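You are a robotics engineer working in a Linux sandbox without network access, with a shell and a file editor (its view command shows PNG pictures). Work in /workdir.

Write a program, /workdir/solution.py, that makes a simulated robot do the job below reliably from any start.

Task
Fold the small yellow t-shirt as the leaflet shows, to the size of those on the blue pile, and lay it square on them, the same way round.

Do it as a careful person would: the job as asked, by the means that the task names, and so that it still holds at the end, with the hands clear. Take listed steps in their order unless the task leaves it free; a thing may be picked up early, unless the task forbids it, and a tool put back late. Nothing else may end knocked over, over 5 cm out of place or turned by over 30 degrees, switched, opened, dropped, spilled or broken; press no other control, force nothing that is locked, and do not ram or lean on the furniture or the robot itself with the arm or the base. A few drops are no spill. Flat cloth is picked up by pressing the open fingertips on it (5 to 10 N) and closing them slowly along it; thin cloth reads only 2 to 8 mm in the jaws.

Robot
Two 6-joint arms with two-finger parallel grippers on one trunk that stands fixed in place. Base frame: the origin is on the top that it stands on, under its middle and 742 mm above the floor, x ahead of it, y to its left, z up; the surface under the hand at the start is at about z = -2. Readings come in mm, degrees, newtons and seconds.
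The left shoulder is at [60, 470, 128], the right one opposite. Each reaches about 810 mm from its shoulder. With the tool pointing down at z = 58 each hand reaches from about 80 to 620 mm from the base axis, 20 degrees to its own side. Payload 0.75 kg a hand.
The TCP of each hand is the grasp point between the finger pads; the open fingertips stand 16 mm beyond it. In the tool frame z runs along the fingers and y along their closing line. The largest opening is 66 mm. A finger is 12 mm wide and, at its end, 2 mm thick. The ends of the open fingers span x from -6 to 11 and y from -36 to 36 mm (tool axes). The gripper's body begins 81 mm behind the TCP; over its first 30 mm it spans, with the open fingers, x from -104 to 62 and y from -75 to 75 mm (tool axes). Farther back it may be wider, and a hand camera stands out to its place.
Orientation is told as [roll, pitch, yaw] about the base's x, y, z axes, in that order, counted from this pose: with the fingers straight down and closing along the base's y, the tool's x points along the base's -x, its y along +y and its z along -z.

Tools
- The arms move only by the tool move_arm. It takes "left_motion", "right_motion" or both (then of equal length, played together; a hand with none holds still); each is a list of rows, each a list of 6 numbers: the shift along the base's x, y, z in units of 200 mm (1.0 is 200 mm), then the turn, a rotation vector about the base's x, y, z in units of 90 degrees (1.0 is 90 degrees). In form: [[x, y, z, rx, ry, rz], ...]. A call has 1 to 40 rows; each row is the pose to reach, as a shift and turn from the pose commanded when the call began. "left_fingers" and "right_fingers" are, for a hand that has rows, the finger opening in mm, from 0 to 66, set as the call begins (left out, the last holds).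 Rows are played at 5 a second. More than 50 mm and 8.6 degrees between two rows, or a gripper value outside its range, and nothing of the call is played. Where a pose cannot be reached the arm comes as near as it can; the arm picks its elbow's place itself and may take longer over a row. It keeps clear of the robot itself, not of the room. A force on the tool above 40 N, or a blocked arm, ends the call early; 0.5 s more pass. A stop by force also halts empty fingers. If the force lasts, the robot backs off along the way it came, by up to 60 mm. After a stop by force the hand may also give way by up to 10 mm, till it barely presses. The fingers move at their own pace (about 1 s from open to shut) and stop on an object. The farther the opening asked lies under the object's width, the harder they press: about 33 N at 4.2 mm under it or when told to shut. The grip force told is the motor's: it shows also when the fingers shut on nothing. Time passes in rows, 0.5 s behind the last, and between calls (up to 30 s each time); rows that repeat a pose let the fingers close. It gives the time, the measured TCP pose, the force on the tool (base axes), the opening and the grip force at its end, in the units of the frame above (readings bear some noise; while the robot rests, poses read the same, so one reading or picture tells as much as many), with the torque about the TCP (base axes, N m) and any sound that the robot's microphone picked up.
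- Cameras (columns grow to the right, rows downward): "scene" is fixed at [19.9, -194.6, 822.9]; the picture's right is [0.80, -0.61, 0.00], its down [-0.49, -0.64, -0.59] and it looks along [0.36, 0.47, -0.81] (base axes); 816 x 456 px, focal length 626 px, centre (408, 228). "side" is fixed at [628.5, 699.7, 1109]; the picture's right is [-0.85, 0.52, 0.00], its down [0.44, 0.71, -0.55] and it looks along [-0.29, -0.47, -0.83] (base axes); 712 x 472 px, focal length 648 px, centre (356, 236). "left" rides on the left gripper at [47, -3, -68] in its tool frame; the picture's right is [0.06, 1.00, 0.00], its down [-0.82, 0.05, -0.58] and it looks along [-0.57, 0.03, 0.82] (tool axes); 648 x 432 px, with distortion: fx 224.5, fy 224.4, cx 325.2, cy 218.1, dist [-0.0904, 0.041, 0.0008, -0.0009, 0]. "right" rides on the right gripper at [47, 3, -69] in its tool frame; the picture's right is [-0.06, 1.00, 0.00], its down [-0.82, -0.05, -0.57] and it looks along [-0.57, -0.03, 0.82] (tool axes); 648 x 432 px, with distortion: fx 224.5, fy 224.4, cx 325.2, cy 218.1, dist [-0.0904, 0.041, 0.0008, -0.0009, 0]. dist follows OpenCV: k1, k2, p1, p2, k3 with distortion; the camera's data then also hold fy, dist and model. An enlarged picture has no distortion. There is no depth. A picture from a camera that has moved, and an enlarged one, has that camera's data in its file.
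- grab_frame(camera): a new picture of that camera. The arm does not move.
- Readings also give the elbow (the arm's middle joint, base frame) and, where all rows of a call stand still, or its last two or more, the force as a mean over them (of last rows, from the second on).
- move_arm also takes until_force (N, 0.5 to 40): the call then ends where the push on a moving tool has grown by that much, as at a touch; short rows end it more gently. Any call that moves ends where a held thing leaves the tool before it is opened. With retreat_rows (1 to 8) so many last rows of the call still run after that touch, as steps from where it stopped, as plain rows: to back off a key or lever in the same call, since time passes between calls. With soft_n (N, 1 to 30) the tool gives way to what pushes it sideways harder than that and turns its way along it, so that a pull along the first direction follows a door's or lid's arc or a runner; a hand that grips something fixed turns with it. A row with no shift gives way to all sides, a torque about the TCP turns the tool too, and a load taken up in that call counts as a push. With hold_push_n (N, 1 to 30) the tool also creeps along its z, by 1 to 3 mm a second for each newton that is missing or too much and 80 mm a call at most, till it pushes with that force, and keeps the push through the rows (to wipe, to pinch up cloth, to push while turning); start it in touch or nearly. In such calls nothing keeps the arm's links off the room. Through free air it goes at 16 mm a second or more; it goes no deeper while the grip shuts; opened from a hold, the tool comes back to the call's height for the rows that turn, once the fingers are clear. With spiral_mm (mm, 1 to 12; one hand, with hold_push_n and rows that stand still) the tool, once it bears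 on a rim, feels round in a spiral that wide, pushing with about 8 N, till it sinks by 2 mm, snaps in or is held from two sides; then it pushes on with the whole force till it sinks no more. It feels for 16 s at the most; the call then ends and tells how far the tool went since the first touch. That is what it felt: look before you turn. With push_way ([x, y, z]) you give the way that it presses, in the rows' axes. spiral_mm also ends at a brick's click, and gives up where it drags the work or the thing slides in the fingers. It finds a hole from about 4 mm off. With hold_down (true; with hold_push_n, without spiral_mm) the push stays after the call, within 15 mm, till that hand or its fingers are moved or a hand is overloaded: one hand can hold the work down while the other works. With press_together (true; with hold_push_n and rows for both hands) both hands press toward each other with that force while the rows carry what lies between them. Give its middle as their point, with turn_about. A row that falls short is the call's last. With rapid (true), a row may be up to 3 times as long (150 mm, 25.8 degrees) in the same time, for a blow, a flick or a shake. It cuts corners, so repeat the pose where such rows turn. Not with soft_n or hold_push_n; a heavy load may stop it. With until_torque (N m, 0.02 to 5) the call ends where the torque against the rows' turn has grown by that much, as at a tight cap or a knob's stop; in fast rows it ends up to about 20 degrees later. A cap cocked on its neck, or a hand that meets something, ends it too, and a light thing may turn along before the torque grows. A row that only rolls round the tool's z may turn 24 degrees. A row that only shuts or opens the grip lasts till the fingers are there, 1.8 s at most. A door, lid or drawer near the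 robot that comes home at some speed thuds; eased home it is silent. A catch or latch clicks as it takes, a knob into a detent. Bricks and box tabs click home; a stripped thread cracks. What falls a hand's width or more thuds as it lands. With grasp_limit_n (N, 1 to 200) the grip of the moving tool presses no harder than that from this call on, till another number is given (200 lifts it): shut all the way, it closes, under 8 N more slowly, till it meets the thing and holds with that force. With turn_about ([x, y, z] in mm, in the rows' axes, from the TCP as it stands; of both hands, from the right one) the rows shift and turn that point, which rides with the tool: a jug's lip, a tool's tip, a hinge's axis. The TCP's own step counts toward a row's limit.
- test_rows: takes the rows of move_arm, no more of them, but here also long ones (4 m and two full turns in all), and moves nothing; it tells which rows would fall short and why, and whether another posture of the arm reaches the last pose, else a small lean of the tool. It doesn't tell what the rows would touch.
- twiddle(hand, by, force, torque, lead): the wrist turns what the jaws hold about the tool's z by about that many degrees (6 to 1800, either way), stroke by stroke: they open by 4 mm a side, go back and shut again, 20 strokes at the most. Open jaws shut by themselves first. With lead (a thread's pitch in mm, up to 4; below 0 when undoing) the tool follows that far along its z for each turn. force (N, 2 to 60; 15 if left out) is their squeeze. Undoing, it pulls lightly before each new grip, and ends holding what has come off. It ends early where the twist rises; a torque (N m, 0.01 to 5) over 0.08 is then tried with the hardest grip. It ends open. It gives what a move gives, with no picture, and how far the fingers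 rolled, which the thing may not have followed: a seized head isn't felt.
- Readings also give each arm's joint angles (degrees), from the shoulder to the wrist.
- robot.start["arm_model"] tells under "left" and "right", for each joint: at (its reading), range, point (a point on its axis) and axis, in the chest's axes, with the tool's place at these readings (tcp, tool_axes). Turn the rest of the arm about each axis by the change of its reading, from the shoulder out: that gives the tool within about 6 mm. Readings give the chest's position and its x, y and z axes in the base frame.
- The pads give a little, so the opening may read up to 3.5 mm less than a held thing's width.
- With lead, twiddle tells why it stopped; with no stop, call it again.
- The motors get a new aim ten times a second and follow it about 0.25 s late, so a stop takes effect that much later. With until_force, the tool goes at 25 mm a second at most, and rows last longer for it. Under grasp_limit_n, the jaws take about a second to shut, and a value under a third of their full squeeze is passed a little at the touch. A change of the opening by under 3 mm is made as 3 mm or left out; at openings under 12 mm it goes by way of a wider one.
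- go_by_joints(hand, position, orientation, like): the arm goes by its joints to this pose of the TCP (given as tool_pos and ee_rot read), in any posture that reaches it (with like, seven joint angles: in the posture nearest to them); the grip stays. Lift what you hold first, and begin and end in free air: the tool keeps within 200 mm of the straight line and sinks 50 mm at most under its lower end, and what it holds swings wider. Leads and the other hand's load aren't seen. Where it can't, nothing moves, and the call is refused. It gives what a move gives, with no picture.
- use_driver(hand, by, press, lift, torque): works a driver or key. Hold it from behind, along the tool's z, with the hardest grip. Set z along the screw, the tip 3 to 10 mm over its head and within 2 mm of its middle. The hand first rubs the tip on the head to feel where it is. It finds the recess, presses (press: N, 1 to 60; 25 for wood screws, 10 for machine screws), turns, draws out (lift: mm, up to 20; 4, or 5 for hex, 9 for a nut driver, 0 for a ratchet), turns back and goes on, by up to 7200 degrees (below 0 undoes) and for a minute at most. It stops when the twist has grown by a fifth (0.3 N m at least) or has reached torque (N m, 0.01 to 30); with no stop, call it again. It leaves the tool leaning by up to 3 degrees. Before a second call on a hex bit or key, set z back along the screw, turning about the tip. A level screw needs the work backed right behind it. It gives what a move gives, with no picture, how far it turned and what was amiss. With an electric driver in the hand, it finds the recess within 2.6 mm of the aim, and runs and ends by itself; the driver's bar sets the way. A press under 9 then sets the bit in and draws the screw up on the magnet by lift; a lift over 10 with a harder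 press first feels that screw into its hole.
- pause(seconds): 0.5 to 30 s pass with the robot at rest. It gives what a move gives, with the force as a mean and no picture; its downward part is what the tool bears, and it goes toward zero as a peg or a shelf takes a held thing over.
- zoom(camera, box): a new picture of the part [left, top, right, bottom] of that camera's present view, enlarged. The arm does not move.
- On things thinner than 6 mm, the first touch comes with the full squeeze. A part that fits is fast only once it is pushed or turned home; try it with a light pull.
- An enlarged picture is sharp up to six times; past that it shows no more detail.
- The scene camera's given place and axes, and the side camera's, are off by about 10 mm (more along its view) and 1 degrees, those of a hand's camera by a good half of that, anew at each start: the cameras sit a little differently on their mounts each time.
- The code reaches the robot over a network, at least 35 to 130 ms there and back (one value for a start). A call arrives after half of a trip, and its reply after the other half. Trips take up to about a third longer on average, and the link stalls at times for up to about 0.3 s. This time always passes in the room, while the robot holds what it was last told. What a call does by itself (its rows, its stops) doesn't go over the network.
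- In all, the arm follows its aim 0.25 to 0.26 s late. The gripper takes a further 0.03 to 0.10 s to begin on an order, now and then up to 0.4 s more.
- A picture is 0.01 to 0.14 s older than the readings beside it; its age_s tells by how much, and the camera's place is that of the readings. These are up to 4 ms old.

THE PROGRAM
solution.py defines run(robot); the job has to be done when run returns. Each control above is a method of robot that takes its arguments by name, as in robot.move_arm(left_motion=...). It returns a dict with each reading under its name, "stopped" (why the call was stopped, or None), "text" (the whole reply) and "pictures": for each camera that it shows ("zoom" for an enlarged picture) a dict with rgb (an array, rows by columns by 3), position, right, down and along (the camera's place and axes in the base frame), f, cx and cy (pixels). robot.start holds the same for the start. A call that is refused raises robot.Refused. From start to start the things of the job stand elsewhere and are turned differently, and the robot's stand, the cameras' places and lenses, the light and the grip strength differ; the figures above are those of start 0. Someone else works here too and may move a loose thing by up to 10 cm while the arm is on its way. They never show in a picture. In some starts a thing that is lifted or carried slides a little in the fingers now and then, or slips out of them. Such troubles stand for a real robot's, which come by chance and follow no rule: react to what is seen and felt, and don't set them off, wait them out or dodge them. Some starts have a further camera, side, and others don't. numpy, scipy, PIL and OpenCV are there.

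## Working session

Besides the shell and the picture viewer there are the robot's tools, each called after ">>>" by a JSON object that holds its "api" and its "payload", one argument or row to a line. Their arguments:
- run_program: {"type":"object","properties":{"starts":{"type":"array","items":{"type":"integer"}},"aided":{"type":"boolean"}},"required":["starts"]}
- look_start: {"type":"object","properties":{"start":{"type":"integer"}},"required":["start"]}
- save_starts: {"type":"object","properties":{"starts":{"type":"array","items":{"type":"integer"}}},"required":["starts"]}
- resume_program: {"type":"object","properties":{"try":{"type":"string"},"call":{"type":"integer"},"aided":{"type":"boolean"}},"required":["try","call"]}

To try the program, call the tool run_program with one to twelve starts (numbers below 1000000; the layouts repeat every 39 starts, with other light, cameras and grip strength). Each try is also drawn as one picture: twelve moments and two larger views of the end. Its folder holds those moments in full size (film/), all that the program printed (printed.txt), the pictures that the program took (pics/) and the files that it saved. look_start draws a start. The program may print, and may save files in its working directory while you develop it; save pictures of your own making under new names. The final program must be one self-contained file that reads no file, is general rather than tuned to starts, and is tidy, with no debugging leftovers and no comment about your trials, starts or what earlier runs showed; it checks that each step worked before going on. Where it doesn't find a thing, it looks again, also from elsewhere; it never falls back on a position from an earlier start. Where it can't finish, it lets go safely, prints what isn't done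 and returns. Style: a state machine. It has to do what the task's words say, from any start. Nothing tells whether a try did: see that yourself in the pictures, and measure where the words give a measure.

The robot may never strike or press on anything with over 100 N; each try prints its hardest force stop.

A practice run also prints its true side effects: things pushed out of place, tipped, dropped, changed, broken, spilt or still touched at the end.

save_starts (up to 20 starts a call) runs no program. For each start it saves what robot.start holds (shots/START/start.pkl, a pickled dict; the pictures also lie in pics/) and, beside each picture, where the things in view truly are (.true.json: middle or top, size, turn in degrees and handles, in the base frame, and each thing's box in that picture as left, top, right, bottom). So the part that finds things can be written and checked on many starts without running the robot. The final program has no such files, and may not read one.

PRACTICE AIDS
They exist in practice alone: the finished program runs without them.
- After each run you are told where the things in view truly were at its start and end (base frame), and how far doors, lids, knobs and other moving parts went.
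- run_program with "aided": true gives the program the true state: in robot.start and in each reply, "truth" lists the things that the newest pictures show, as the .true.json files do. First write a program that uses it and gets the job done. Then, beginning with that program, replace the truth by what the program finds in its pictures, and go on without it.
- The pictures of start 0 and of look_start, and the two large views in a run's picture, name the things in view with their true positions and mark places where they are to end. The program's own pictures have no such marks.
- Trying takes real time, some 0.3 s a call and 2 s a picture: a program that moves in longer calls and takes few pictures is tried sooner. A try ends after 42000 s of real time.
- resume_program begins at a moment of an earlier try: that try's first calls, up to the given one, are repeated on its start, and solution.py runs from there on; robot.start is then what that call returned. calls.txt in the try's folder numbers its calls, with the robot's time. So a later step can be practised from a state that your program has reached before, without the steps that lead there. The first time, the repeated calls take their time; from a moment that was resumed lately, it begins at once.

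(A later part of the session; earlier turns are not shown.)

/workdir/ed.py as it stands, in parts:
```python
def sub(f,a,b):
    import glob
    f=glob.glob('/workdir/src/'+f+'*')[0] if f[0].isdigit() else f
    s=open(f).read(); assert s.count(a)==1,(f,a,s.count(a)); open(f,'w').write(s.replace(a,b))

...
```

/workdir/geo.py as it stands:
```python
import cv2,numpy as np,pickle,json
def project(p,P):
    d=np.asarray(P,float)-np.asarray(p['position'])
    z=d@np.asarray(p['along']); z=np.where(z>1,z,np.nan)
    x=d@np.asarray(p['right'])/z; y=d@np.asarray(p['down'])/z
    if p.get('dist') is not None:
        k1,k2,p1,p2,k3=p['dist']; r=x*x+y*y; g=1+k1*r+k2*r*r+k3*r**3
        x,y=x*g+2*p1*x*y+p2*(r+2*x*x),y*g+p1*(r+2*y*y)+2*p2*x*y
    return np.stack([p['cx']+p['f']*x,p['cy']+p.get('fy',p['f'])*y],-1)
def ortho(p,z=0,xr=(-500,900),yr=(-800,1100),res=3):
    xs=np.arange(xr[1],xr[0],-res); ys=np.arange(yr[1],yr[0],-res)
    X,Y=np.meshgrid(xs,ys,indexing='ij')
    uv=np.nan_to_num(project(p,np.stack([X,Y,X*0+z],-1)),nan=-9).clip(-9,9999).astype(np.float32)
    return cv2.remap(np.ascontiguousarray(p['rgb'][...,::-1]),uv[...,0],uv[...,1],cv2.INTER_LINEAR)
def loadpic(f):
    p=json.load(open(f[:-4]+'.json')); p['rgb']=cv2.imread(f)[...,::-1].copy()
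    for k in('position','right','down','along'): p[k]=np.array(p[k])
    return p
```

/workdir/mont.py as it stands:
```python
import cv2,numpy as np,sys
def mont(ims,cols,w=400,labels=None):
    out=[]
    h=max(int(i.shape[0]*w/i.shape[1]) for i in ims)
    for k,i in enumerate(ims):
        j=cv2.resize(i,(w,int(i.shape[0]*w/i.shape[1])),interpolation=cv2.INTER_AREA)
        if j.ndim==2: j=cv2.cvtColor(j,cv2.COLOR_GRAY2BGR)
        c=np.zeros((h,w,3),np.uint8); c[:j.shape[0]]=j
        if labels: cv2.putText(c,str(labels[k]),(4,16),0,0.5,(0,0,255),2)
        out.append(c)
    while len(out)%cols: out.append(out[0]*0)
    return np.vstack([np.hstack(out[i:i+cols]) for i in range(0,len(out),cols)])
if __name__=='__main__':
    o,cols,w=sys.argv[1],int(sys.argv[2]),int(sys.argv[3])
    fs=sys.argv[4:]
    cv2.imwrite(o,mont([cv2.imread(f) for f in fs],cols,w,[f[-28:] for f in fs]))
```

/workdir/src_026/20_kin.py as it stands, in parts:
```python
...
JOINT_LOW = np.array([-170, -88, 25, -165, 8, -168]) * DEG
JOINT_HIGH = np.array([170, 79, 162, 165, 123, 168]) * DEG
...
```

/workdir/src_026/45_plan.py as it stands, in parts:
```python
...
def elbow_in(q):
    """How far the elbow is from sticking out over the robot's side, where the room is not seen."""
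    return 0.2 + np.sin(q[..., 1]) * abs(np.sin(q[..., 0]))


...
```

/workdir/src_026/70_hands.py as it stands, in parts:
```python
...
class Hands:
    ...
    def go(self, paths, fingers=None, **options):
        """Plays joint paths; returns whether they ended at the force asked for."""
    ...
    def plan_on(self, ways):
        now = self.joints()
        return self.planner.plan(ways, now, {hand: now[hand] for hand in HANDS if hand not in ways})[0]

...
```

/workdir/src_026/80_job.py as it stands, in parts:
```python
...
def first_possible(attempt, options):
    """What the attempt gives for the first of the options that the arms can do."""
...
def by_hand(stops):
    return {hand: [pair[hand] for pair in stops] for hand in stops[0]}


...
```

```bash
cd /workdir && cat exp/devjob.py | head -150; cat exp/e15.py; cat exp/off.py; cat /tmp/q8.py; cat st2.sh; cat ed.py
```

```text
class DevLog(Dev):
    def show(s,im):
        n=s.robot.n; cv2.imwrite(f'o{n:03d}.png',np.uint8(np.clip(im[::-1,::-1,::-1]*210,0,255))[30:470,40:-60]); keep(f'o{n:03d}',(s.robot.shirt(),np.float16(im)))
    def look(s,*a):
        c=Dev.look(s,*a); s.show(s.sight.image); return c
    def choose_places(s):
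        Dev.choose_places(s); note('places',{k:(v[0].frame.origin,round(v[0].frame.angle/DEG),round(v[0].cost,1)) for k,v in s.places.items()},'level',s.hands.level,'pile',s.pile.frame.place((s.pile.length/2,0)),round(s.pile.frame.angle/DEG),np.array([*s.pile[1:],s.pile_top]),'leaflet',s.leaflet and (s.leaflet.origin,round(s.leaflet.angle/DEG)))
        keep('cal',(s.arms.errors,s.hands.white,s.hands.fingers,None))
    def assess(s):
        n=Dev.assess(s); h,l=find_hem(s.sight.cloth); note('ROUND',s.rounds,'area',int(s.sight.cloth.area),'like',round(l,2),'len',h and h.local(s.sight.cloth.rim).max(0),'print',h and s.hem and s.print_shows(),'->',n.__name__); return n
    def recover(s,state,t):
        note('TROUBLE',state.__name__,t,_tb.format_exc().split('\n')[3:-2:2] if isinstance(t,NoWay) else ''); return Dev.recover(s,state,t)
def run(robot): DevLog(robot).run()
class Dev(Par):
    CAP=850
    def assess(s):
        if s.arms.reply['time']>s.CAP: s.look(); return s.finish
        return Par.assess(s)
exec(open('/workdir/dev.py').read())
import pickle as _pk,glob,os
note=print
exec(open('/workdir/exp/par.py').read()); exec(open('/workdir/exp/rest.py').read())
class RB:
    start=_pk.load(open('/workdir/shots/0/start.pkl','rb')); Refused=KeyError
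def job(run,s):
    j=Par(RB); restore(j,f'{run}_start{s}'); j.dir=f'/workdir/runs/{run}_start{s}'; return j
_V={}
class _J: leaflet=None
def see(j,n):
    t,im=_pk.load(open(f'{j.dir}/o{n:03d}.pkl','rb')); im=np.float32(im)
    if j.dir not in _V: _V[j.dir]=runviews(j.dir)[0]
    V=_V[j.dir]; vs=[V[k] for k in (n-1,n) if k in V]+[V[k] for k in (n-4,n-3) if n-4 in V and n-3 in V]
    m=Job.shirt_in(_J,vs,3)[0]; j.sight=Sight(Outline(MAP,m),im,[]); j.truth=t; return j.sight.cloth
def verbose(j):
    P=j.planner; op=P.plan; og=P.gaps; G=[]
    P.gaps=lambda *a:(G.append(og(*a)),G[-1])[1]
    def plan(ways,*a):
        G.clear()
        try: r=op(ways,*a); print('  ok',round(r[1],2),G and G[0].round()); return r
        except NoWay as e: print('  NOWAY',e,G and G[0].round(),{h:w[0].point.round() for h,w in ways.items()}); j.ways=ways; raise
    P.plan=plan
class Done(Exception): pass
def stop(*a,**k): raise Done()
exec(open('/workdir/exp/off.py').read())
j=job('026',1552); print(j.arms.errors['right'][:6]/DEG, job('026',1536).arms.errors['right'][:6]/DEG)
j.planner.swivel_offset=dict(left=0,right=float(sys.argv[1])*DEG); del j.planner.things['leaflet']; j.planner.things['pile']=j.planner.things['pile']._replace(middle=np.array([0,-900,0.]))
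for a in (160,180,200):
  print('angle',a,'  collar y:',list(range(40,281,40)))
  for x in (-30,-10,10,30,50,70):
    row=''
    for y in range(40,281,40):
        hem=Frame(np.array([x,y])-430*heading(a*DEG),a*DEG)
        moves=[Move(hem.place((9,s*64)),hem.place((347,s*68))) for s in (1,-1)]
        try:
            p,_=j.plan_fold(moves,hem.along,HEM_FOLD); row+=' %4d,%3d'%tuple(np.arcsin(-forward(h,p[h][-1])[1][:2,2]@hem.along)/DEG for h in HANDS)
        except NoWay: row+='        X'
    print('%4d'%x,row)
#!/bin/bash
# st2.sh RUN: one compact story per try
for d in runs/$1_*; do echo "== ${d:14} $(( ${d:14} % 39 ))"; grep -E "^(BLOCK|ROUND|TROUBLE)" $d/notes.txt | sed -E 's/\[ *-?[0-9]+ +-?[0-9]+ +-?[0-9]+\] //g' | awk '/^ROUND/{printf "%dk/%s>%s ", $4/1000,$6,$NF; r=1; next} {if(r)print ""; r=0; print "   " substr($0,1,130)} END{if(r)print ""}' | sed 's/spread_by_//g;s/lay_by_//g;s/string_out/rope/g;s/BLOCK //'; done
def sub(f,a,b):
    import glob
    f=glob.glob('/workdir/src/'+f+'*')[0] if f[0].isdigit() else f
    s=open(f).read(); assert s.count(a)==1,(f,a,s.count(a)); open(f,'w').write(s.replace(a,b))

def cut(f,a,b,new):
    import glob
    f=glob.glob('/workdir/src/'+f+'*')[0] if f[0].isdigit() else f
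    s=open(f).read(); assert s.count(a)==1,(f,a,s.count(a)); i=s.index(a); j=s.index(b,i); open(f,'w').write(s[:i]+new+s[j:])
```

```bash
cd /workdir && ./st2.sh 026 2>&1 | cut -c1-420 | head -120; nproc
```

```text
== 1521 0
30k/0.0>rope 62k/0.0>ends 92k/0.53>ends 108k/0.97>hem 137k/0.97>fold_side 
   packet [315 147] 175.0 [232 169  12   3] assess
39k/0.95>rope 47k/0.0>rope 54k/0.1>rope 60k/0.44>ends 86k/0.0>ends 107k/0.98>hem 129k/0.99>turn_over 68k/0.53>ends 57k/0.6>hem 94k/0.91>hem 114k/0.98>sleeves 114k/0.88>hem 122k/0.9>hem 123k/0.93>sleeves 116k/0.9>hem 134k/0.97>fold_side 
   packet [311 150] -176.8 [231 181   3   5] carry_to_pile
   laid [4 0] -1.2 [207 195   3   4] collar 10 [58] uncurl
   laid [3 0] -2.1 [212 196   2   4] collar 2 [39] square_up
   laid [2 0] -2.6 [210 192   3   4] collar 4 [42] square_up
   laid [ 1 -1] -2.5 [211 192   3   5] collar 4 [44] finish
== 1523 2
30k/0.0>rope 45k/0.0>ends 95k/0.79>hem 124k/0.91>hem 136k/0.9>fold_side 
   packet [206 -12] -6.9 [229 179   9   4] assess
40k/0.92>rope 46k/0.01>rope 48k/0.47>rope 56k/0.0>ends 97k/0.5>ends 101k/0.94>hem 139k/0.94>fold_side 
   packet [204 -14] -13.0 [228 177   3   4] carry_to_pile
   laid [ 2 -9] 1.5 [212 183   1   2] collar -2 [52] uncurl
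   laid [ 3 -7] 0.4 [212 183   2   3] collar 4 [43] finish
== 1524 3
28k/0.0>rope 65k/0.11>ends 96k/0.27>ends 106k/0.94>hem 138k/0.88>fold_side 
   packet [301 138] 178.8 [221 169   7   3] carry_to_pile
   laid [  0 -10] 3.5 [214 177   1   4] collar -4 [42] uncurl
   laid [ 0 -6] 1.2 [213 177   2   3] collar -18 [41] finish
   TROUBLE finish the leaflet is not back in its place 
   TROUBLE finish the leaflet is not found 
   TROUBLE finish the leaflet is not found 
== 1528 7
29k/0.0>rope 62k/0.0>ends 100k/0.33>ends 112k/0.97>hem 137k/0.98>fold_side 
   packet [324 173] -173.4 [222 185   5   4] carry_to_pile
   laid [ 5 -2] 2.5 [201 191   7   8] collar -2 [58] uncurl
   laid [ 5 -1] 2.8 [203 193   7   8] collar -4 [54] take_off
66k/0.0>ends 81k/0.75>hem 53k/0.72>ends 54k/0.8>hem 61k/0.89>ends 52k/0.0>rope 44k/0.0>ends 98k/0.52>ends 81k/0.51>ends 57k/0.51>rope 55k/0.37>ends 78k/0.41>ends 54k/0.67>hem 77k/0.81>ends 61k/0.72>hem 126k/0.94>turn_over 70k/0.9>finish 
== 1529 8
29k/0.0>rope 62k/0.0>ends 100k/0.6>ends 104k/0.96>hem 135k/0.97>fold_side 
   packet [313 173] 180.0 [229 178   3   3] carry_to_pile
   laid [4 3] 0.4 [212 186   1   4] collar 12 [41] uncurl
   laid [3 2] 1.1 [217 187   1   4] collar 10 [38] finish
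== 1530 9
31k/0.0>rope 57k/0.0>ends 106k/0.98>hem 135k/0.96>fold_side 
   packet [ 197 -111] -4.0 [225 178  13   8] assess
37k/0.92>rope 36k/0.58>rope 64k/0.06>ends 74k/0.69>hem 130k/0.99>turn_over 66k/0.42>ends 85k/0.05>ends 88k/0.78>hem 116k/0.95>hem 
   TROUBLE hem the left hand did not get there 
117k/0.94>sleeves 126k/0.99>fold_side 
   packet [197 -83] -10.0 [219 182   7  10] carry_to_pile
   laid [ 3 -4] -0.6 [208 186   6   7] collar 44 [46] uncurl
   laid [ 3 -3] -1.9 [212 186   6   7] collar 44 [44] take_off
48k/0.0>ends 82k/0.69>hem 119k/0.94>hem 130k/0.97>fold_side 
   packet [176 -97] -8.9 [216 173   2   3] carry_to_pile
   laid [ 0 -7] 2.1 [211 183   9   9] collar 28 [49] uncurl
   laid [ 1 -5] -0.3 [208 180   7   7] collar 36 [38] take_off
28k/0.0>finish 
== 1536 15
29k/0.0>rope 59k/0.0>ends 92k/0.39>ends 101k/0.98>hem 130k/0.94>hem 
   TROUBLE hem the left hand did not get there 
54k/0.0>ends 81k/0.74>hem 110k/0.68>rope 51k/0.0>ends 85k/0.73>ends 103k/0.93>hem 131k/0.94>fold_side 
   TROUBLE fold_hem the arms can do it in none of the ways ['  File "solution.py", line 1975, in fold_hem', '    ~~~~~~~~~~~~~~^^^^^^
61k/0.0>ends 67k/0.62>hem 116k/0.88>hem 121k/0.99>sleeves 103k/0.94>hem 
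   TROUBLE hem the left hand did not get there 
54k/0.86>ends 80k/0.5>ends 50k/0.38>rope 49k/0.31>ends 95k/0.91>hem 128k/0.92>hem 118k/0.91>sleeves 120k/0.88>hem 120k/0.92>finish 
== 1548 27
30k/0.0>rope 58k/0.0>ends 91k/0.34>ends 104k/0.94>hem 137k/0.91>assess 139k/0.95>fold_side 
   packet [311 142] 178.9 [232 183   5   5] carry_to_pile
   laid [  4 -10] 5.1 [211 187   2   5] collar -10 [45] uncurl
   laid [  3 -10] 4.8 [214 188   1   5] collar -8 [41] square_up
   laid [ 4 -5] 3.4 [211 185   5  11] collar -4 [42] square_up
   laid [ 1 -1] 1.0 [209 184   4  10] collar -4 [46] finish
== 1550 29
30k/0.0>rope 40k/0.61>rope 44k/0.0>ends 100k/0.98>hem 140k/0.97>turn_over 54k/0.1>ends 91k/0.53>ends 83k/0.81>hem 117k/0.91>hem 116k/0.89>sleeves 117k/0.95>hem 130k/0.97>fold_side 68k/0.0>ends 65k/0.47>ends 72k/0.32>ends 53k/0.0>rope 52k/0.02>ends 99k/0.91>hem 140k/0.94>turn_over 62k/0.52>ends 82k/0.43>ends 106k/0.92>hem 134k/0.96>fold_side 
   packet [230 -43] -11.0 [229 180   3   2] carry_to_pile
   laid [  9 -10] 3.0 [211 187   3   5] collar -2 [49] uncurl
   laid [  9 -11] 3.0 [212 188   3   4] collar -2 [41] square_up
   laid [4 6] -3.0 [212 183   3   6] collar -2 [45] square_up
   laid [2 1] -1.5 [212 183   2   4] collar -12 [48] finish
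== 1552 31
29k/0.0>rope 65k/0.0>ends 94k/0.28>ends 106k/0.99>hem 136k/0.97>fold_side 
   TROUBLE fold_hem the arms can do it in none of the ways ['  File "solution.py", line 1975, in fold_hem', '    ~~~~~~~~~~~~~~^^^^^^
72k/0.0>ends 60k/0.04>rope 46k/0.0>ends 93k/0.77>turn_over 61k/0.0>ends 99k/0.22>ends 84k/0.13>ends 57k/0.68>hem 110k/0.94>hem 129k/0.95>assess 131k/0.94>fold_side 
   packet [315 168] -179.6 [217 178   3   6] carry_to_pile
   laid [13 -6] 2.5 [205 189   5   8] collar 0 [54] uncurl
   laid [15 -5] 2.3 [208 190   7   8] collar -18 [52] square_up
   laid [ 3 -3] 1.7 [215 188   4  17] collar -6 [52] finish
== 1555 34
29k/0.0>rope 55k/0.0>ends 89k/0.96>hem 
   TROUBLE hem out of the left hand's reach ['  File "solution.py", line 1795, in hem', '           ~~~~~~~~~~~~~^^^^^^
61k/0.0>ends 79k/0.71>hem 103k/0.81>hem 107k/0.91>sleeves 102k/0.97>hem 118k/0.91>hem 118k/0.98>sleeves 106k/0.9>hem 127k/0.96>fold_side 
   packet [193 -99] -1.4 [222 191   4  17] carry_to_pile
   laid [-1 -9] 3.7 [217 196   5   9] collar 26 [47] uncurl
   laid [-1 -5] 1.3 [217 195   5  10] collar 40 [47] take_off
41k/0.59>rope 68k/0.0>ends 71k/0.71>hem 129k/0.86>turn_over 69k/0.0>ends 87k/0.19>ends 82k/0.61>hem 
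   TROUBLE hem out of the left hand's reach ['  File "solution.py", line 1795, in hem', '           ~~~~~~~~~~~~~^^^^^^
56k/0.0>ends 88k/0.69>rope 52k/0.0>ends 109k/0.99>hem 135k/0.98>finish 
== 1558 37
29k/0.0>rope 54k/0.0>ends 108k/0.97>hem 142k/0.94>fold_side 
   packet [231 -14] -21.7 [251 185   3  22] assess
41k/0.89>rope 58k/0.0>ends 63k/0.47>ends 106k/0.78>turn_over 51k/0.0>ends 88k/0.47>ends 107k/0.99>hem 139k/0.97>turn_over 44k/0.0>ends 96k/0.63>ends 103k/0.9>hem 137k/0.94>fold_side 
   packet [244  12] 3.6 [231 171  18  12] assess
38k/0.94>rope 74k/0.47>ends 65k/0.68>hem 127k/0.98>hem 125k/0.98>sleeves 108k/0.98>hem 137k/0.98>finish 
2
```

```bash
cd /workdir && PYTHONPATH=. python3 - <<'EOF'
from ed import sub, cut
sub('45','''    """How far the joints are from their limits."""
    return np.minimum(np.minimum(q - JOINT_LOW, JOINT_HIGH - q).min(-1), elbow_in(q))
''','''    """How far the joints are from their limits, and the wrist from the swivel's axis, over which the arm flips."""
    off_axis = np.sin(q[..., 1]) + np.sin(q[..., 1] + q[..., 2]) - 0.2
    return np.minimum.reduce([np.minimum(q - JOINT_LOW, JOINT_HIGH - q).min(-1), elbow_in(q), off_axis])
''')
sub('80','''        self.hands.go(self.hands.plan_on(by_hand(stops)), step=60)
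''','''        self.hands.go(first_possible(lambda first: self.hands.plan_on(by_hand(stops[first:])), range(3)), step=60)
''')
EOF
cat mk.sh; cat chain.py; cat exp/par.py; grep -n "TROUBLE\|places\|ROUND" runs/026_start1536/notes.txt | cut -c1-330 | head -30
```

```text
#!/bin/sh
cat src/[0-9]*.py exp/par.py exp/rest.py exp/$1.py exp/devjob.py exp/devtail.py > solution.py
# plans the chain spread..carry in each layout with drawn outlines, no pictures
import sys; _a=sys.argv[1:]; __name__='y'; exec(open('exp/lay.py').read()); import traceback as tb
def note(*a): pass
exec(open('exp/par.py').read()); Rot=Rotation
st=pickle.load(open('shots/0/start.pkl','rb')); sym=lambda T:np.r_[np.array(T),np.array(T)[::-1]*[1,-1]]
HF=np.array([(0,155),(245,155),(243,205),(318,252),(375,155),(425,50)]); H2=HALF_STRIP
class R:
    class Refused(Exception): pass
    start=st
    def __init__(s): s.o=dict(st,pictures={}); s.lim=0
    def move_arm(s,**kw):
        o=s.o=dict(s.o); o['stopped']=None
        for h in HANDS:
            if h+'_motion' in kw:
                p0=np.array(o[h+'_tool_pos']); r0=Rot.from_euler('xyz',o[h+'_ee_rot'],degrees=True)
                for r in np.array(kw[h+'_motion'])[-1:]:
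                    o[h+'_tool_pos']=list(p0+200*r[:3]); o[h+'_ee_rot']=list((Rot.from_rotvec(r[3:]*np.pi/2)*r0).as_euler('xyz',degrees=True))
                P=read_pose(o,h)[0]; o[h+'_ft_force']=[0,0,12*(P[2]<s.job.ground(h,P))]
                if h+'_fingers' in kw: o[h+'_gripper_width']=max(3,kw[h+'_fingers'])
        return o
Arms.pressed=lambda *a:None
class C(Par):
    def look(s,*a): s.sight=Sight(Outline(MAP,MAP.fill(s.f.place(s.shape))),None,None); return s.sight.cloth
    def snap(s): s.tools.append([s.arms.pose(h)[1] for h in HANDS])
    def pinch(s,p,o):
        r=Job.pinch(s,p,o); s.out+=' '+','.join('%s%d'%(h[0],wrap(2*(s.hands.ridge(h)-s.f.angle))/2/DEG) for h in p); return r
    def look_at_pile(s): pass
    def make_way(s,*a):
        r=Job.make_way(s,*a)
        if r: s.f=Frame(s.hem.origin+rng.normal(0,5,2),s.hem.angle+rng.normal(0,.03)); s.out+=' >(%d %d %d)'%(*s.f.origin,s.f.angle/DEG)
        return r
    def fold_over(s,p,c,f):
        Job.fold_over(s,p,c,f)
        if f is HEM_FOLD: s.shape=sym([(195,87),(408,87),(425,50)])
        else: s.half[-np.sign(c@s.f.across)]=H2; s.shape=np.r_[s.half[1],s.half[-1][::-1]*[1,-1]]
def make(n):
    pile,leaf,l2,P,room=setup(n,500); r=R(); j=r.job=C(r); j.planner.things=P.things; j.pile,j.pile_top,j.leaflet=pile,35,l2; j.hands.level=dict.fromkeys(HANDS,0.); j.out=''; j.tools=[]
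    j.far_edge=Frame((600 if leaf else 455,0),0); j.choose_places(); old=j.hands.plan_anew
    j.arms.play({h:[parked(h)] for h in HANDS}); return j
def one(n):
    global rng; rng=np.random.default_rng(n)
    if scene(n%39)[0] is None: return
    j=make(n%39); g=j.places['flat'][0].frame; j.hem=j.f=Frame(g.origin+rng.normal(0,6,2),g.angle+rng.normal(0,.03)); j.out='%.1f'%j.places['flat'][0].cost; t=time.time()
    try:
        j.shape=sym(HF); j.half={1:HF,-1:HF}; j.look(); j.hem=j.f; s=j.fold_side
        while s!=j.check_pile: s=s()
        pass
    except Trouble as e: j.out+=' !! %s %s'%(e,[f.name for f in tb.extract_tb(e.__traceback__)][1:])
    print(n,'%.0fs'%(time.time()-t),j.out,flush=True)
if _a:
    import multiprocessing as mp
    ns=list(range(39)) if _a==['all'] else list(map(int,_a)); k=int(__import__('os').fork()>0)
    for n in ns[k::2]: one(n)
    if k: __import__('os').wait()


class Par(Job):
    STEREO=False
    def snap(s):
        note('  tools',*[(np.int_(100*s.arms.pose(h)[1][:,2]),np.int_(100*s.arms.pose(h)[1][:,1])) for h in HANDS]); note('  on pile',[np.int_([*s.pile.frame.local(s.hands.tips(h)),s.hands.tips(h)[2]-s.pile_top]) for h in HANDS])
    def blk(s,name,b,ref=None,*more):
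        note('BLOCK',name,np.int_(b.frame.origin if ref is None else ref.local(b.frame.origin)),round(wrap(b.frame.angle-(ref.angle if ref else 0))/DEG,1),np.int_(b[1:]),*more)
    def profile(s,name,frame,us):
        u,v=frame.local(s.sight.cloth.rim).T
        note('NOTE',name,*[np.int_([f(v[abs(u-x)<6],initial=0) for x in us]) for f in (np.max,np.min)],np.int_([u.min(),u.max()]),'neck',s.neck(frame))
    def find_folded(s):
        try: return Job.find_folded(s)
        finally: s.profile('side %s'%np.int_(s.folded),s.hem,(10,60,130,200,270,330,380))
    def make_way(s,*a):
        f=s.hem; r=Job.make_way(s,*a); g=s.hem
        if r: note('NOTE slide',np.int_(f.origin),round(f.angle/DEG),'to',np.int_(g.origin),round(g.angle/DEG))
        return r
    def check_packet(s):
        n=Job.check_packet(s); s.blk('packet',s.packet,None,n.__name__); return n
    def look_at_pile(s):
        Job.look_at_pile(s); note('NOTE pile',*s.blue(),np.int_(s.pile[1:]))
    def blue(s):
        return np.int_([*middle_of(s.pile),s.pile.frame.angle/DEG]),*[np.int_([*t['centre'][:2],t['yaw']+90]) for t in sorted(getattr(s.robot,'truth',[]),key=lambda t:-t['centre'][2]) if 'blue' in t['name']]
    def check_pile(s):
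        try: n=Job.check_pile(s)
        finally: s.show(s.sight.image)
        s.blk('laid',s.packet,s.pile.frame,'collar',find_collar(s.sight.image,s.packet),*s.blue(),[round(t['top_z']-s.pile_top) for t in s.robot.truth if 'yellow' in t['name']],n.__name__)
        if s.STEREO and n in(s.finish,s.take_off): s.stereo()
        return n
    def stereo(s):
        m=at_height(middle_of(s.pile),s.pile_top+20); h='left' if m[1]>0 else 'right'; k=0
        g=s.sight.views[0].hand
        with contextlib.suppress(Trouble):
            for d in (at_height(-45*s.pile.frame.along,-110.),at_height(90*s.pile.frame.along,0.)):
                q=shifted(g,s.arms.joints(g),d)
                if s.planner.clearance(g,body(g,q,OPEN))>12: s.hands.go({g:[q]}); s.hands.view(g); note('  stereo near')
        for hand,lean,to,yaw in [(OTHER[h],55,0,180)]:
            az=azimuth(hand,m); A=tool_axes(az+yaw*DEG,lean*DEG,az+to*DEG)
            for A in (A,A@spin(2,np.pi)):
                q=inverse(hand,m-A@([47,0,-84]+270*np.array([-0.14,0,0.99])),A)
                if joint_room(q)>0.03 and s.planner.clearance(hand,body(hand,q,OPEN))>15:
                    with contextlib.suppress(Trouble):
                        s.hands.travel({hand:[q],OTHER[hand]:[parked(OTHER[hand])]},OPEN); s.hands.view(hand); note('  stereo',hand,lean); break
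37:places {'rope': (array([240., 224.]), 158, np.float64(2.4)), 'spread': (array([84., 68.]), 25, np.float64(21.9)), 'flat': (array([432., 152.]), 185, np.float64(7.5))} level {'left': np.float64(-3.7494926740462233), 'right': np.float64(-3.9667420682252725)} pile [ 268.2 -184.2] -30 [216.2 177.8   4.8   5.6  28.6] leaflet (arra
38:places {'rope': (array([240.,  80.]), 60, np.float64(0.5)), 'spread': (array([168., 164.]), -10, np.float64(2.9)), 'flat': (array([456., 164.]), 185, np.float64(1.4))} level {'left': np.float64(-3.7494926740462233), 'right': np.float64(-3.9667420682252725)} pile [ 268.2 -184.2] -30 [216.2 177.8   4.8   5.6  28.6] leaflet (arr
55:places {'rope': (array([240., 224.]), 150, np.float64(2.2)), 'spread': (array([156., 152.]), -10, np.float64(14.0)), 'flat': (array([444., 140.]), 180, np.float64(4.3))} level {'left': np.float64(-3.7494926740462233), 'right': np.float64(-3.9667420682252725)} pile [ 268.2 -184.2] -30 [216.2 177.8   4.8   5.6  28.6] leaflet (a
60:ROUND 1 area 29643 like 0.0 len None print None -> string_out
77:ROUND 2 area 59166 like 0.0 len [201.3 297. ] print False -> spread_by_ends
101:ROUND 3 area 92243 like 0.39 len [456.  235.2] print True -> spread_by_ends
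122:ROUND 4 area 101553 like 0.98 len [312.1 250.5] print False -> lay_by_hem
142:ROUND 5 area 130965 like 0.94 len [430.9 182.2] print False -> lay_by_hem
150:TROUBLE lay_by_hem the left hand did not get there 
167:ROUND 6 area 54819 like 0.0 len [166.1 178.6] print False -> spread_by_ends
187:ROUND 7 area 81832 like 0.74 len [304.4 246.2] print False -> lay_by_hem
207:ROUND 8 area 110083 like 0.68 len [387.5 159.1] print True -> string_out
228:ROUND 9 area 51529 like 0.0 len None print None -> spread_by_ends
250:ROUND 10 area 85929 like 0.73 len [309.6 250.1] print True -> spread_by_ends
269:ROUND 11 area 103520 like 0.93 len [313.9 240.7] print False -> lay_by_hem
288:ROUND 12 area 131442 like 0.94 len [431.9 189.6] print False -> fold_side
364:TROUBLE fold_hem the arms can do it in none of the ways ['  File "solution.py", line 1975, in fold_hem', '    ~~~~~~~~~~~~~~^^^^^^^^^^^^^^^^^^^^^^^^^^^^^^', '    paths, moves = first_possible(lambda moves: self.plan_fold(moves, way, fold), options)', '  File "solution.py", line 1363, in first_possible']
377:ROUND 13 area 61816 like 0.0 len None print None -> spread_by_ends
399:ROUND 14 area 67200 like 0.62 len [337.8 229.4] print False -> lay_by_hem
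418:ROUND 15 area 116322 like 0.88 len [403.9 197.3] print True -> lay_by_hem
440:ROUND 16 area 121538 like 0.99 len [407.1 176.8] print False -> spread_by_sleeves
465:ROUND 17 area 103268 like 0.94 len [310.2 247.8] print False -> lay_by_hem
472:TROUBLE lay_by_hem the left hand did not get there 
486:ROUND 18 area 54974 like 0.86 len [364.4 189.4] print False -> spread_by_ends
508:ROUND 19 area 80475 like 0.5 len [390.9 162.9] print False -> spread_by_ends
531:ROUND 20 area 50917 like 0.38 len [270.7 144.3] print False -> string_out
545:ROUND 21 area 49882 like 0.31 len [211.4 233.5] print False -> spread_by_ends
565:ROUND 22 area 95229 like 0.91 len [293.3 232.7] print False -> lay_by_hem
585:ROUND 23 area 128189 like 0.92 len [401.6 188.6] print False -> lay_by_hem
606:ROUND 24 area 118716 like 0.91 len [397.1 182.9] print False -> spread_by_sleeves
```

```bash
cd /workdir && sed -n 36,58p runs/026_start1536/notes.txt | cut -c1-460; sed -n 325,366p runs/026_start1536/notes.txt | cut -c1-260; ls runs/026_start1536/o2*.pkl | tr '\n' ' '; head -20 dev.py
```

```text
#35 34.3s/88 rows 2 l:[298 328  60] F[ 0.   0.2 -1.2] w30.0/0 r:[ 211 -361   69] F[ 0.  -0.1 -1.8] w30.0/0 
places {'rope': (array([240., 224.]), 158, np.float64(2.4)), 'spread': (array([84., 68.]), 25, np.float64(21.9)), 'flat': (array([432., 152.]), 185, np.float64(7.5))} level {'left': np.float64(-3.7494926740462233), 'right': np.float64(-3.9667420682252725)} pile [ 268.2 -184.2] -30 [216.2 177.8   4.8   5.6  28.6] leaflet (array([443.9, 250. ]), 0)
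places {'rope': (array([240.,  80.]), 60, np.float64(0.5)), 'spread': (array([168., 164.]), -10, np.float64(2.9)), 'flat': (array([456., 164.]), 185, np.float64(1.4))} level {'left': np.float64(-3.7494926740462233), 'right': np.float64(-3.9667420682252725)} pile [ 268.2 -184.2] -30 [216.2 177.8   4.8   5.6  28.6] leaflet (array([515., 250.]), 0)
#36 42.0s/104 rows 11 l:[483 517 128] F[-4.1 -2.9 -0.4] w56.1/0 r:[522 -21 146] F[-7.  -3.1 -0.6] w56.1/0 
#37 43.9s/105 rows 6 l:[486 433  80] F[ 3.7  1.7 -0.8] w56.1/0 r:[484  51  80] F[-5.9 -4.2  0.2] w56.1/0 
#38 47.4s/108 rows 1 l:[486 432  81] F[3.9 1.6 0.1] w3.9/14 r:[486  52  77] F[ 1.4 -0.8  0.6] w3.0/16 
#39 50.3s/112 rows 4 l:[526 418  83] F[ 3.1  1.6 -0.8] w5.1/14 r:[495  39  77] F[-3.8 -3.5  0.1] w3.0/15 stopped in row 4 (left hand): the force on the tool changed by as much
#40 51.6s/114 rows 1 l:[526 419  82] F[-0.1  0.7 -0.7] w49.8/0 r:[495  40  70] F[ 5.4  3.7 -0.4] w49.8/0 
#41 53.3s/115 rows 5 l:[441 489 189] F[ 3.   2.8 -0.2] w49.8/0 r:[419 -12 186] F[3.3 3.1 0.7] w49.8/0 
#42 55.8s/117 rows 9 l:[280 424 269] F[3.3 0.2 1.9] w65.7/0 r:[ 279 -399  279] F[1.3 1.  1.4] w65.7/0 
#43 57.2s/118 rows 4 l:[197 205 304] F[-1.1  3.1 -2.3] w65.7/0 r:[ 188 -203  299] F[-1.  -3.2 -2.3] w65.7/0 
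#44 pic left
#45 pic right
#46 58.7s/121 rows 3 l:[197 195 201] F[ 1.  -3.2  1.7] w65.7/0 r:[ 187 -186  205] F[1.4 2.9 1. ] w65.7/0 
#47 pic left
#48 pic right
#49 60.3s/123 rows 3 l:[227 196 306] F[-1.7  2.7 -3.5] w65.7/0 r:[ 218 -187  305] F[-2.5 -2.7 -2.2] w65.7/0 
#50 pic left
#51 pic right
places {'rope': (array([240., 224.]), 150, np.float64(2.2)), 'spread': (array([156., 152.]), -10, np.float64(14.0)), 'flat': (array([444., 140.]), 180, np.float64(4.3))} level {'left': np.float64(-3.7494926740462233), 'right': np.float64(-3.9667420682252725)} pile [ 268.2 -184.2] -30 [216.2 177.8   4.8   5.6  28.6] leaflet (array([470.6, 237.9]), -5)
#52 64.9s/131 rows 3 l:[234 227 360] F[ 0.9 -2.4  2.6] w65.7/0 r:[ 220 -160  351] F[ 0.1  0.6 -1.2] w65.7/0 
#53 pic left
#54 pic right
  truth own [[446, 172, -2], [386, -29, 12], [50, 121, 15], [146, 254, -3]] neck [9.0, 157.0, -2.0] open 0.73 top 31.0 {}
NOTE side [1] [87 88 91 90 88 89 75] [-165 -156 -159 -158 -191 -188 -164] [ -4 429] neck 0.0
#292 427.1s/4282 rows 9 l:[153 301  43] F[ 0.  -0.3  1.7] w32.1/0 r:[437 143  38] F[1.3 0.8 1.5] w32.1/0 
#293 428.6s/4292 rows 4 l:[156 300   5] F[-0.7  0.   3. ] w32.1/0 r:[447 159   6] F[-4.3 -6.7  9.8] w31.8/0 
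#294 429.5s/4300 rows 1 l:[156 300   4] F[-0.8  0.5  2. ] w32.1/0 
#295 430.3s/4308 rows 1 l:[155 301   1] F[ 0.3 -0.1  3.8] w32.1/0 
#296 431.1s/4317 rows 1 l:[156 300   0] F[-0.7  1.1  8.5] w31.8/0 
#297 436.7s/4398 rows 1 l:[156 299   0] F[ 0.3 -1.   7.4] w3.6/27 r:[441 158   6] F[ 4.   7.9 10.3] w4.2/8 
#298 440.6s/4451 rows 15 l:[ 77 135  19] F[1.  2.5 1. ] w3.6/26 r:[393  47  10] F[0.9 3.4 4.4] w3.6/6 
#299 441.4s/4462 rows 1 l:[ 81 128  17] F[0.1 3.9 0.6] w3.6/28 r:[399  52  18] F[-4.1 -3.3  0.7] w3.6/6 
#300 442.4s/4473 rows 1 l:[ 81 128  17] F[-1.3  1.2  0.6] w15.6/0 r:[402  50  19] F[-2.2 -4.2 -0.2] w15.6/0 
#301 444.3s/4490 rows 5 l:[72 81 73] F[-0.6  2.  -2.7] w50.4/0 r:[413  17  56] F[ 2.4  3.2 -1.8] w49.5/0 
#302 447.2s/4493 rows 11 l:[231 226 355] F[ 0.  -1.2 -1.7] w65.4/0 r:[ 215 -166  375] F[-0.6 -1.  -1.3] w65.4/0 
#303 pic left
#304 pic right
#305 448.8s/4496 rows 3 l:[313 457 364] F[2.7 0.3 2.1] w65.4/0 r:[ 311 -370  367] F[ 2.8 -0.1  2.7] w65.4/0 
#306 pic left
#307 pic right
#308 450.6s/4498 rows 4 l:[168 252 360] F[-0.4 -0.2 -0.7] w65.4/0 r:[ 165 -169  363] F[-1.7 -3.  -3.6] w65.4/0 
#309 pic left
#310 pic right
  truth own [[408, 62, 9], [395, -18, 12], [62, 107, 14], [74, 158, 12]] neck [18.0, 159.0, -2.0] open 0.44 top 45.0 {}
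NOTE side [ 1 -1] [72 73 73 74 75 78 79] [-59 -61 -70 -73 -75 -77 -75] [ -3 426] neck -4.0
#311 454.7s/4505 rows 10 l:[ 51 133  37] F[-0.4  0.   0.9] w35.4/0 r:[345  88  39] F[1.3 0.9 0.4] w35.4/0 
#312 456.1s/4521 rows 4 l:[ 55 122   4] F[-0.8  1.3 14.7] w35.7/0 r:[356  94  12] F[-1.1 -2.8 12.4] w36.0/1 
#313 458.0s/4547 rows 5 l:[ 42 146   4] F[ 2.2 -4.1  4.7] w35.7/0 r:[352 109   9] F[ 3.4  2.1 10.8] w35.4/0 
#314 459.0s/4558 rows 2 l:[ 38 152  65] F[-0.3 -1.  -1.1] w35.4/0 r:[342 102  43] F[ 0.4 -0.2 -1.9] w35.4/0 
NOTE slide [407  -1] -202 to [391  22] -202
#315 461.9s/4563 rows 11 l:[234 232 358] F[-0.1  0.  -2.9] w65.4/0 r:[ 228 -156  359] F[1.7 3.  3.1] w65.4/0 
#316 pic left
#317 pic right
#318 463.5s/4568 rows 3 l:[315 464 366] F[2.5 1.  2.9] w65.4/0 r:[ 308 -374  369] F[ 2.4 -0.2  2. ] w65.4/0 
#319 pic left
#320 pic right
#321 465.3s/4571 rows 4 l:[174 253 361] F[ 0.8 -3.   2.2] w65.4/0 r:[ 164 -169  369] F[-1.6 -2.7 -4.2] w65.4/0 
#322 pic left
#323 pic right
  truth own [[391, 96, 10], [393, 10, 12], [50, 133, 8], [65, 183, 16]] neck [10.0, 185.0, -2.0] open 0.44 top 33.0 {}
NOTE side [ 1 -1] [69 71 72 73 74 75 76] [-59 -58 -70 -72 -74 -77 -77] [ -2 433] neck -8.0
TROUBLE fold_hem the arms can do it in none of the ways ['  File "solution.py", line 1975, in fold_hem', '    ~~~~~~~~~~~~~~^^^^^^^^^^^^^^^^^^^^^^^^^^^^^^', '    paths, moves = first_possible(lambda moves: self.plan_fold(moves, way, fold), options)', '  File "
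#324 468.2s/4575 rows 1 l:[173 253 361] F[ 2.2 -1.4  1.7] w30.6/0 r:[ 162 -168  369] F[-0.7 -3.1 -3.4] w29.4/0 
#325 469.5s/4576 rows 3 l:[168 253 428] F[-0.1  1.9 -3.7] w30.6/0 r:[ 162 -168  429] F[-0.8 -1.8 -4.7] w29.4/0 
runs/026_start1536/o204.pkl runs/026_start1536/o224.pkl runs/026_start1536/o241.pkl runs/026_start1536/o258.pkl runs/026_start1536/o276.pkl runs/026_start1536/o291.pkl import glob,pickle,json,sys,time
for _f in sorted(glob.glob('/workdir/src/[0-9]*.py')): exec(compile(open(_f).read(),_f,'exec'))
from geo import loadpic
from mont import mont
np.set_printoptions(precision=1,suppress=True,linewidth=220)
def oldviews(run):
    L=pickle.load(open(run+'/log.pkl','rb')); fs=sorted(f for f in glob.glob(run+'/pics/*.png') if '/000' not in f); V=[];k=0
    for l in L:
        if l[0]=='move': o=l[1]
        elif l[0]=='pic':
            k+=1
            if l[1] in HANDS: V.append(View(l[1],loadpic(fs[k-1]),o))
    return V
def runviews(run):
    "all hand views of a run: {call number: View}, calibration, truth"
    L=pickle.load(open(run+'/log.pkl','rb')); cal=pickle.load(open(run+'/cal.pkl','rb')); V={}
    for n,(name,kw,o) in enumerate(L,1):
        if name=='move_arm': last=o
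        elif name=='grab_frame' and kw['camera'] in HANDS:
            h=kw['camera']; v=View(h,{**o['pictures'][h],'rgb':cv2.imread(f'{run}/c{n:03d}_{h}.png')[...,::-1]},last); v.correct(cal[0][h]); v.clear=~grown(cal[2][h],4); v.white=cal[1][h]; V[n]=v
```

```bash
cd /workdir && for d in runs/02[0-6]_* runs/01[6-9]_*; do s=${d:14}; n=$(grep -c "^places" $d/notes.txt 2>/dev/null); if [ "$n" -ge 3 ]; then echo "$((s%39)) ${d:5} $(grep '^places' $d/notes.txt | head -3 | sed -E "s/.*'spread': \(array\(\[[^]]*\]\), -?[0-9]+, np.float64\(([0-9.]+)\)\), 'flat': \(array\(\[[^]]*\]\), -?[0-9]+, np.float64\(([0-9.]+)\).*leaflet (.*)/\1 \2 \3/; s/\(array\(//" | tr '\n' ' ') $(sed -n 36,45p $d/notes.txt | grep -c stopped)"; fi; done | sort -n | awk '{ if ($0 ~ / 1$/ || 1) print }' | cut -c1-170
```

```text
0 021_start1326 1.1 4.3 [484.9,  95.2]), -9) 1.5 4.3 [515. ,  95.2]), 0) 1.1 4.3 [484.9,  95.2]), -9)  0
0 023_start1404 1.0 3.8 [484.7,  93.2]), -10) 1.3 3.8 [515. ,  93.2]), 0) 1.0 3.8 [484.7,  93.2]), -10)  0
0 024_start1443 1.5 5.1 [482. ,  93.7]), -10) 1.8 5.0 [515. ,  93.7]), 0) 1.5 5.1 [482. ,  93.7]), -10)  0
0 026_start1521 1.4 5.0 [483.5,  94.5]), -10) 1.8 5.0 [515. ,  94.5]), 0) 1.4 5.0 [483.5,  94.5]), -10)  0
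1 021_start1327 0.6 1.5 [473.8, -21.9]), -7) 0.1 0.1 [515. , -21.9]), 0) 0.1 0.1 [511.5, -19.9]), -1)  0
1 022_start1366 0.3 1.0 [475.5, -22.1]), -7) 0.1 0.1 [515. , -22.1]), 0) 0.1 0.1 [512.7, -29.1]), 1)  0
1 024_start1444 0.4 1.7 [475.3, -23.1]), -7) 0.1 0.1 [515. , -23.1]), 0) 0.1 0.1 [511.8, -21.9]), -1)  0
3 025_start1485 21.2 8.0 [453.6, 227.4]), -6) 4.1 1.7 [515. , 227.4]), 0) 4.1 1.7 [511.7, 235.3]), -2)  0
3 026_start1524 20.4 7.7 [454.9, 226.2]), -6) 4.1 1.7 [515. , 226.2]), 0) 2.6 1.7 [519.2, 233. ]), -1)  0
4 021_start1330 12.7 10.5 [399.5,  29.3]), -11) 0.6 1.0 [515. ,  29.3]), 0) 0.7 1.0 [511.2,  37.2]), -1)  0
4 022_start1369 18.0 8.8 [399.9,  28.2]), -11) 0.5 0.9 [515. ,  28.2]), 0) 0.4 0.9 [514.4,  44.1]), -2)  0
4 025_start1486 19.9 12.1 [400. ,  30.2]), -11) 0.5 1.1 [515. ,  30.2]), 0) 0.5 1.1 [513.4,  35. ]), -1)  0
5 022_start1370 9.9 10.9 [404.2, 150.7]), -13) 0.0 0.0 [515. , 150.7]), 0) 0.0 0.0 [515., 151.]), -1)  0
5 024_start1448 8.2 16.5 [407.3, 156.9]), -14) 0.0 0.1 [515. , 156.9]), 0) 0.0 0.1 [515.9, 159. ]), -1)  0
6 021_start1332 0.1 0.4 [510.9, 104.4]), -8) 0.1 0.1 [515. , 104.4]), 0) 0.1 0.4 [510.9, 104.4]), -8)  0
6 022_start1371 0.1 0.2 [519.4, 111.9]), -10) 0.2 0.2 [515. , 111.9]), 0) 0.1 0.2 [519.4, 111.9]), -10)  0
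7 021_start1333 10.1 19.0 [352.9,  86.9]), -13) 0.6 1.3 [515. ,  86.9]), 0) 1.7 1.8 [481.2,  91.9]), -3)  1
7 022_start1372 40.3 17.8 [354.8,  87.4]), -13) 1.2 2.0 [515. ,  87.4]), 0) 5.1 2.1 [482.6,  91.9]), -3)  1
7 025_start1489 41.1 22.1 [353.2,  87.8]), -13) 1.5 2.0 [515. ,  87.8]), 0) 5.5 2.6 [481.5,  90.9]), -2)  1
7 026_start1528 41.6 21.8 [354.1,  88.6]), -13) 1.5 2.1 [515. ,  88.6]), 0) 5.5 2.8 [480.4,  87.3]), -2)  1
8 023_start1412 1.0 2.9 [519.6, 212.3]), -7) 3.5 2.9 [515. , 212.3]), 0) 1.0 2.9 [519.6, 212.3]), -7)  0
8 024_start1451 0.7 3.6 [521.6, 214.5]), -7) 4.1 3.6 [515. , 214.5]), 0) 0.7 3.6 [521.6, 214.5]), -7)  0
8 026_start1529 0.8 3.6 [521.5, 213. ]), -7) 4.1 3.6 [515., 213.]), 0) 0.8 3.6 [521.5, 213. ]), -7)  0
10 023_start1414 3.2 9.9 [407.1, 156.9]), 22) 0.0 0.1 [515. , 156.9]), 0) 0.1 0.1 [504.3, 161.8]), 1)  1
10 025_start1492 3.1 14.2 [405.9, 157.5]), 22) 0.0 0.1 [515. , 157.5]), 0) 0.1 0.2 [505.6, 170.2]), 0)  1
11 021_start1337 1.2 1.7 [517.5, -91.7]), 17) 0.0 0.0 [515. , -91.7]), 0) 0.0 0.0 [541.5, -93.7]), 8)  0
11 022_start1376 1.2 1.5 [517.8, -93.7]), 17) 0.0 0.0 [515. , -93.7]), 0) 0.0 0.0 [540. , -98.7]), 9)  0
11 025_start1493 1.7 2.5 [517.2, -91.8]), 17) 0.0 0.0 [515. , -91.8]), 0) 0.0 0.0 [542.3, -91.4]), 8)  0
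12 021_start1338 2.9 1.0 [493.9, 124.8]), 4) 0.6 1.0 [515. , 124.8]), 0) 2.9 1.0 [493.9, 124.8]), 4)  0
12 022_start1377 2.4 0.8 [494.5, 125.1]), 3) 0.6 0.8 [515. , 125.1]), 0) 2.4 0.8 [494.5, 125.1]), 3)  0
12 024_start1455 2.8 1.1 [496.8, 126.2]), 3) 0.6 1.0 [515. , 126.2]), 0) 2.8 1.1 [496.8, 126.2]), 3)  0
13 025_start1495 0.5 1.8 [544.2,  69.1]), 4) 1.3 1.8 [515. ,  69.1]), 0) 0.5 1.8 [544.2,  69.1]), 4)  0
15 026_start1536 21.9 7.5 [443.9, 250. ]), 0) 2.9 1.4 [515., 250.]), 0) 14.0 4.3 [470.6, 237.9]), -5)  1
18 023_start1422 4.3 0.9 [507.6, -16.4]), 11) 0.2 0.8 [515. , -16.4]), 0) 4.3 0.9 [507.6, -16.4]), 11)  0
20 021_start1346 10.7 12.3 [385.8, 147. ]), -13) 0.1 0.0 [515., 147.]), 0) 0.1 0.0 [513., 145.]), 0)  0
20 022_start1385 14.1 11.0 [384.5, 147.3]), -13) 0.1 0.0 [515. , 147.3]), 0) 0.1 0.0 [511.2, 146. ]), 0)  0
20 024_start1463 18.6 15.0 [385.1, 147.2]), -13) 0.1 0.1 [515. , 147.2]), 0) 0.2 0.1 [511., 142.]), 0)  0
21 021_start1347 1.4 3.5 [459.4,  98.3]), 4) 0.1 0.1 [515. ,  98.3]), 0) 0.2 0.1 [509.3,  99.1]), 0)  0
22 023_start1426 0.1 0.8 [489. ,  28.2]), -23) 0.5 0.3 [515. ,  28.2]), 0) 0.1 0.8 [489. ,  28.2]), -23)  0
22 025_start1504 0.2 1.4 [487.9,  27.5]), -23) 0.5 0.3 [515. ,  27.5]), 0) 0.0 0.3 [541.4,  32.7]), -9)  0
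24 021_start1350 12.9 13.8 [381.4,  17.5]), -11) 0.2 0.3 [515. ,  17.5]), 0) 0.9 0.9 [496.2,  20.3]), 0)  1
24 023_start1428 24.6 11.4 [382.3,  16.3]), -11) 0.2 0.4 [515. ,  16.3]), 0) 0.8 0.5 [497. ,  17.3]), -1)  1
24 024_start1467 27.6 16.7 [382.4,  19.9]), -11) 0.2 0.4 [515. ,  19.9]), 0) 1.3 1.0 [494.9,  14.4]), -1)  1
26 023_start1430 1.9 0.9 [490.4, 102.5]), -3) 0.7 0.9 [515. , 102.5]), 0) 1.9 0.9 [490.4, 102.5]), -3)  0
27 026_start1548 14.0 12.3 [419.7,  52.7]), 11) 0.9 1.2 [515. ,  52.7]), 0) 1.1 1.2 [510.7,  44.9]), 1)  0
30 022_start1395 11.8 4.8 [ 456.6, -138. ]), 22) 0.1 0.6 [ 515., -138.]), 0) 0.1 0.6 [ 515., -145.]), 1)  0
30 025_start1512 11.6 6.3 [ 459.7, -139.5]), 23) 0.1 0.8 [ 515. , -139.5]), 0) 0.1 0.8 [ 538.7, -129.4]), 10)  0
31 023_start1435 1.5 5.0 [481., 103.]), -9) 1.4 5.0 [515., 103.]), 0) 1.5 5.0 [481., 103.]), -9)  0
31 024_start1474 2.1 5.4 [481.5, 102.9]), -9) 2.1 5.1 [515. , 102.9]), 0) 2.1 5.4 [481.5, 102.9]), -9)  0
31 026_start1552 2.0 5.3 [483.5, 103.6]), -9) 2.1 5.1 [515. , 103.6]), 0) 2.0 5.3 [483.5, 103.6]), -9)  0
38 025_start1520 21.0 12.4 [417.3, 129.2]), -8) 1.0 0.8 [515. , 129.2]), 0) 0.7 0.8 [516.4, 134.1]), -2)  0
```

```bash
cd /workdir && ls shots/15/pics; python3 -c "
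import cv2,numpy as np,glob
ims=[cv2.resize(cv2.imread(f),(800,480)) for f in sorted(glob.glob('shots/15/pics/*.png'))]
while len(ims)<4: ims.append(ims[0]*0)
cv2.imwrite('v/a.png',np.vstack([np.hstack(ims[:2]),np.hstack(ims[2:4])]))"
```

```text
000_left.json
000_left.png
000_left.true.json
000_right.json
000_right.png
000_right.true.json
000_scene.json
000_scene.png
000_scene.true.json
000_side.json
000_side.png
000_side.true.json
```

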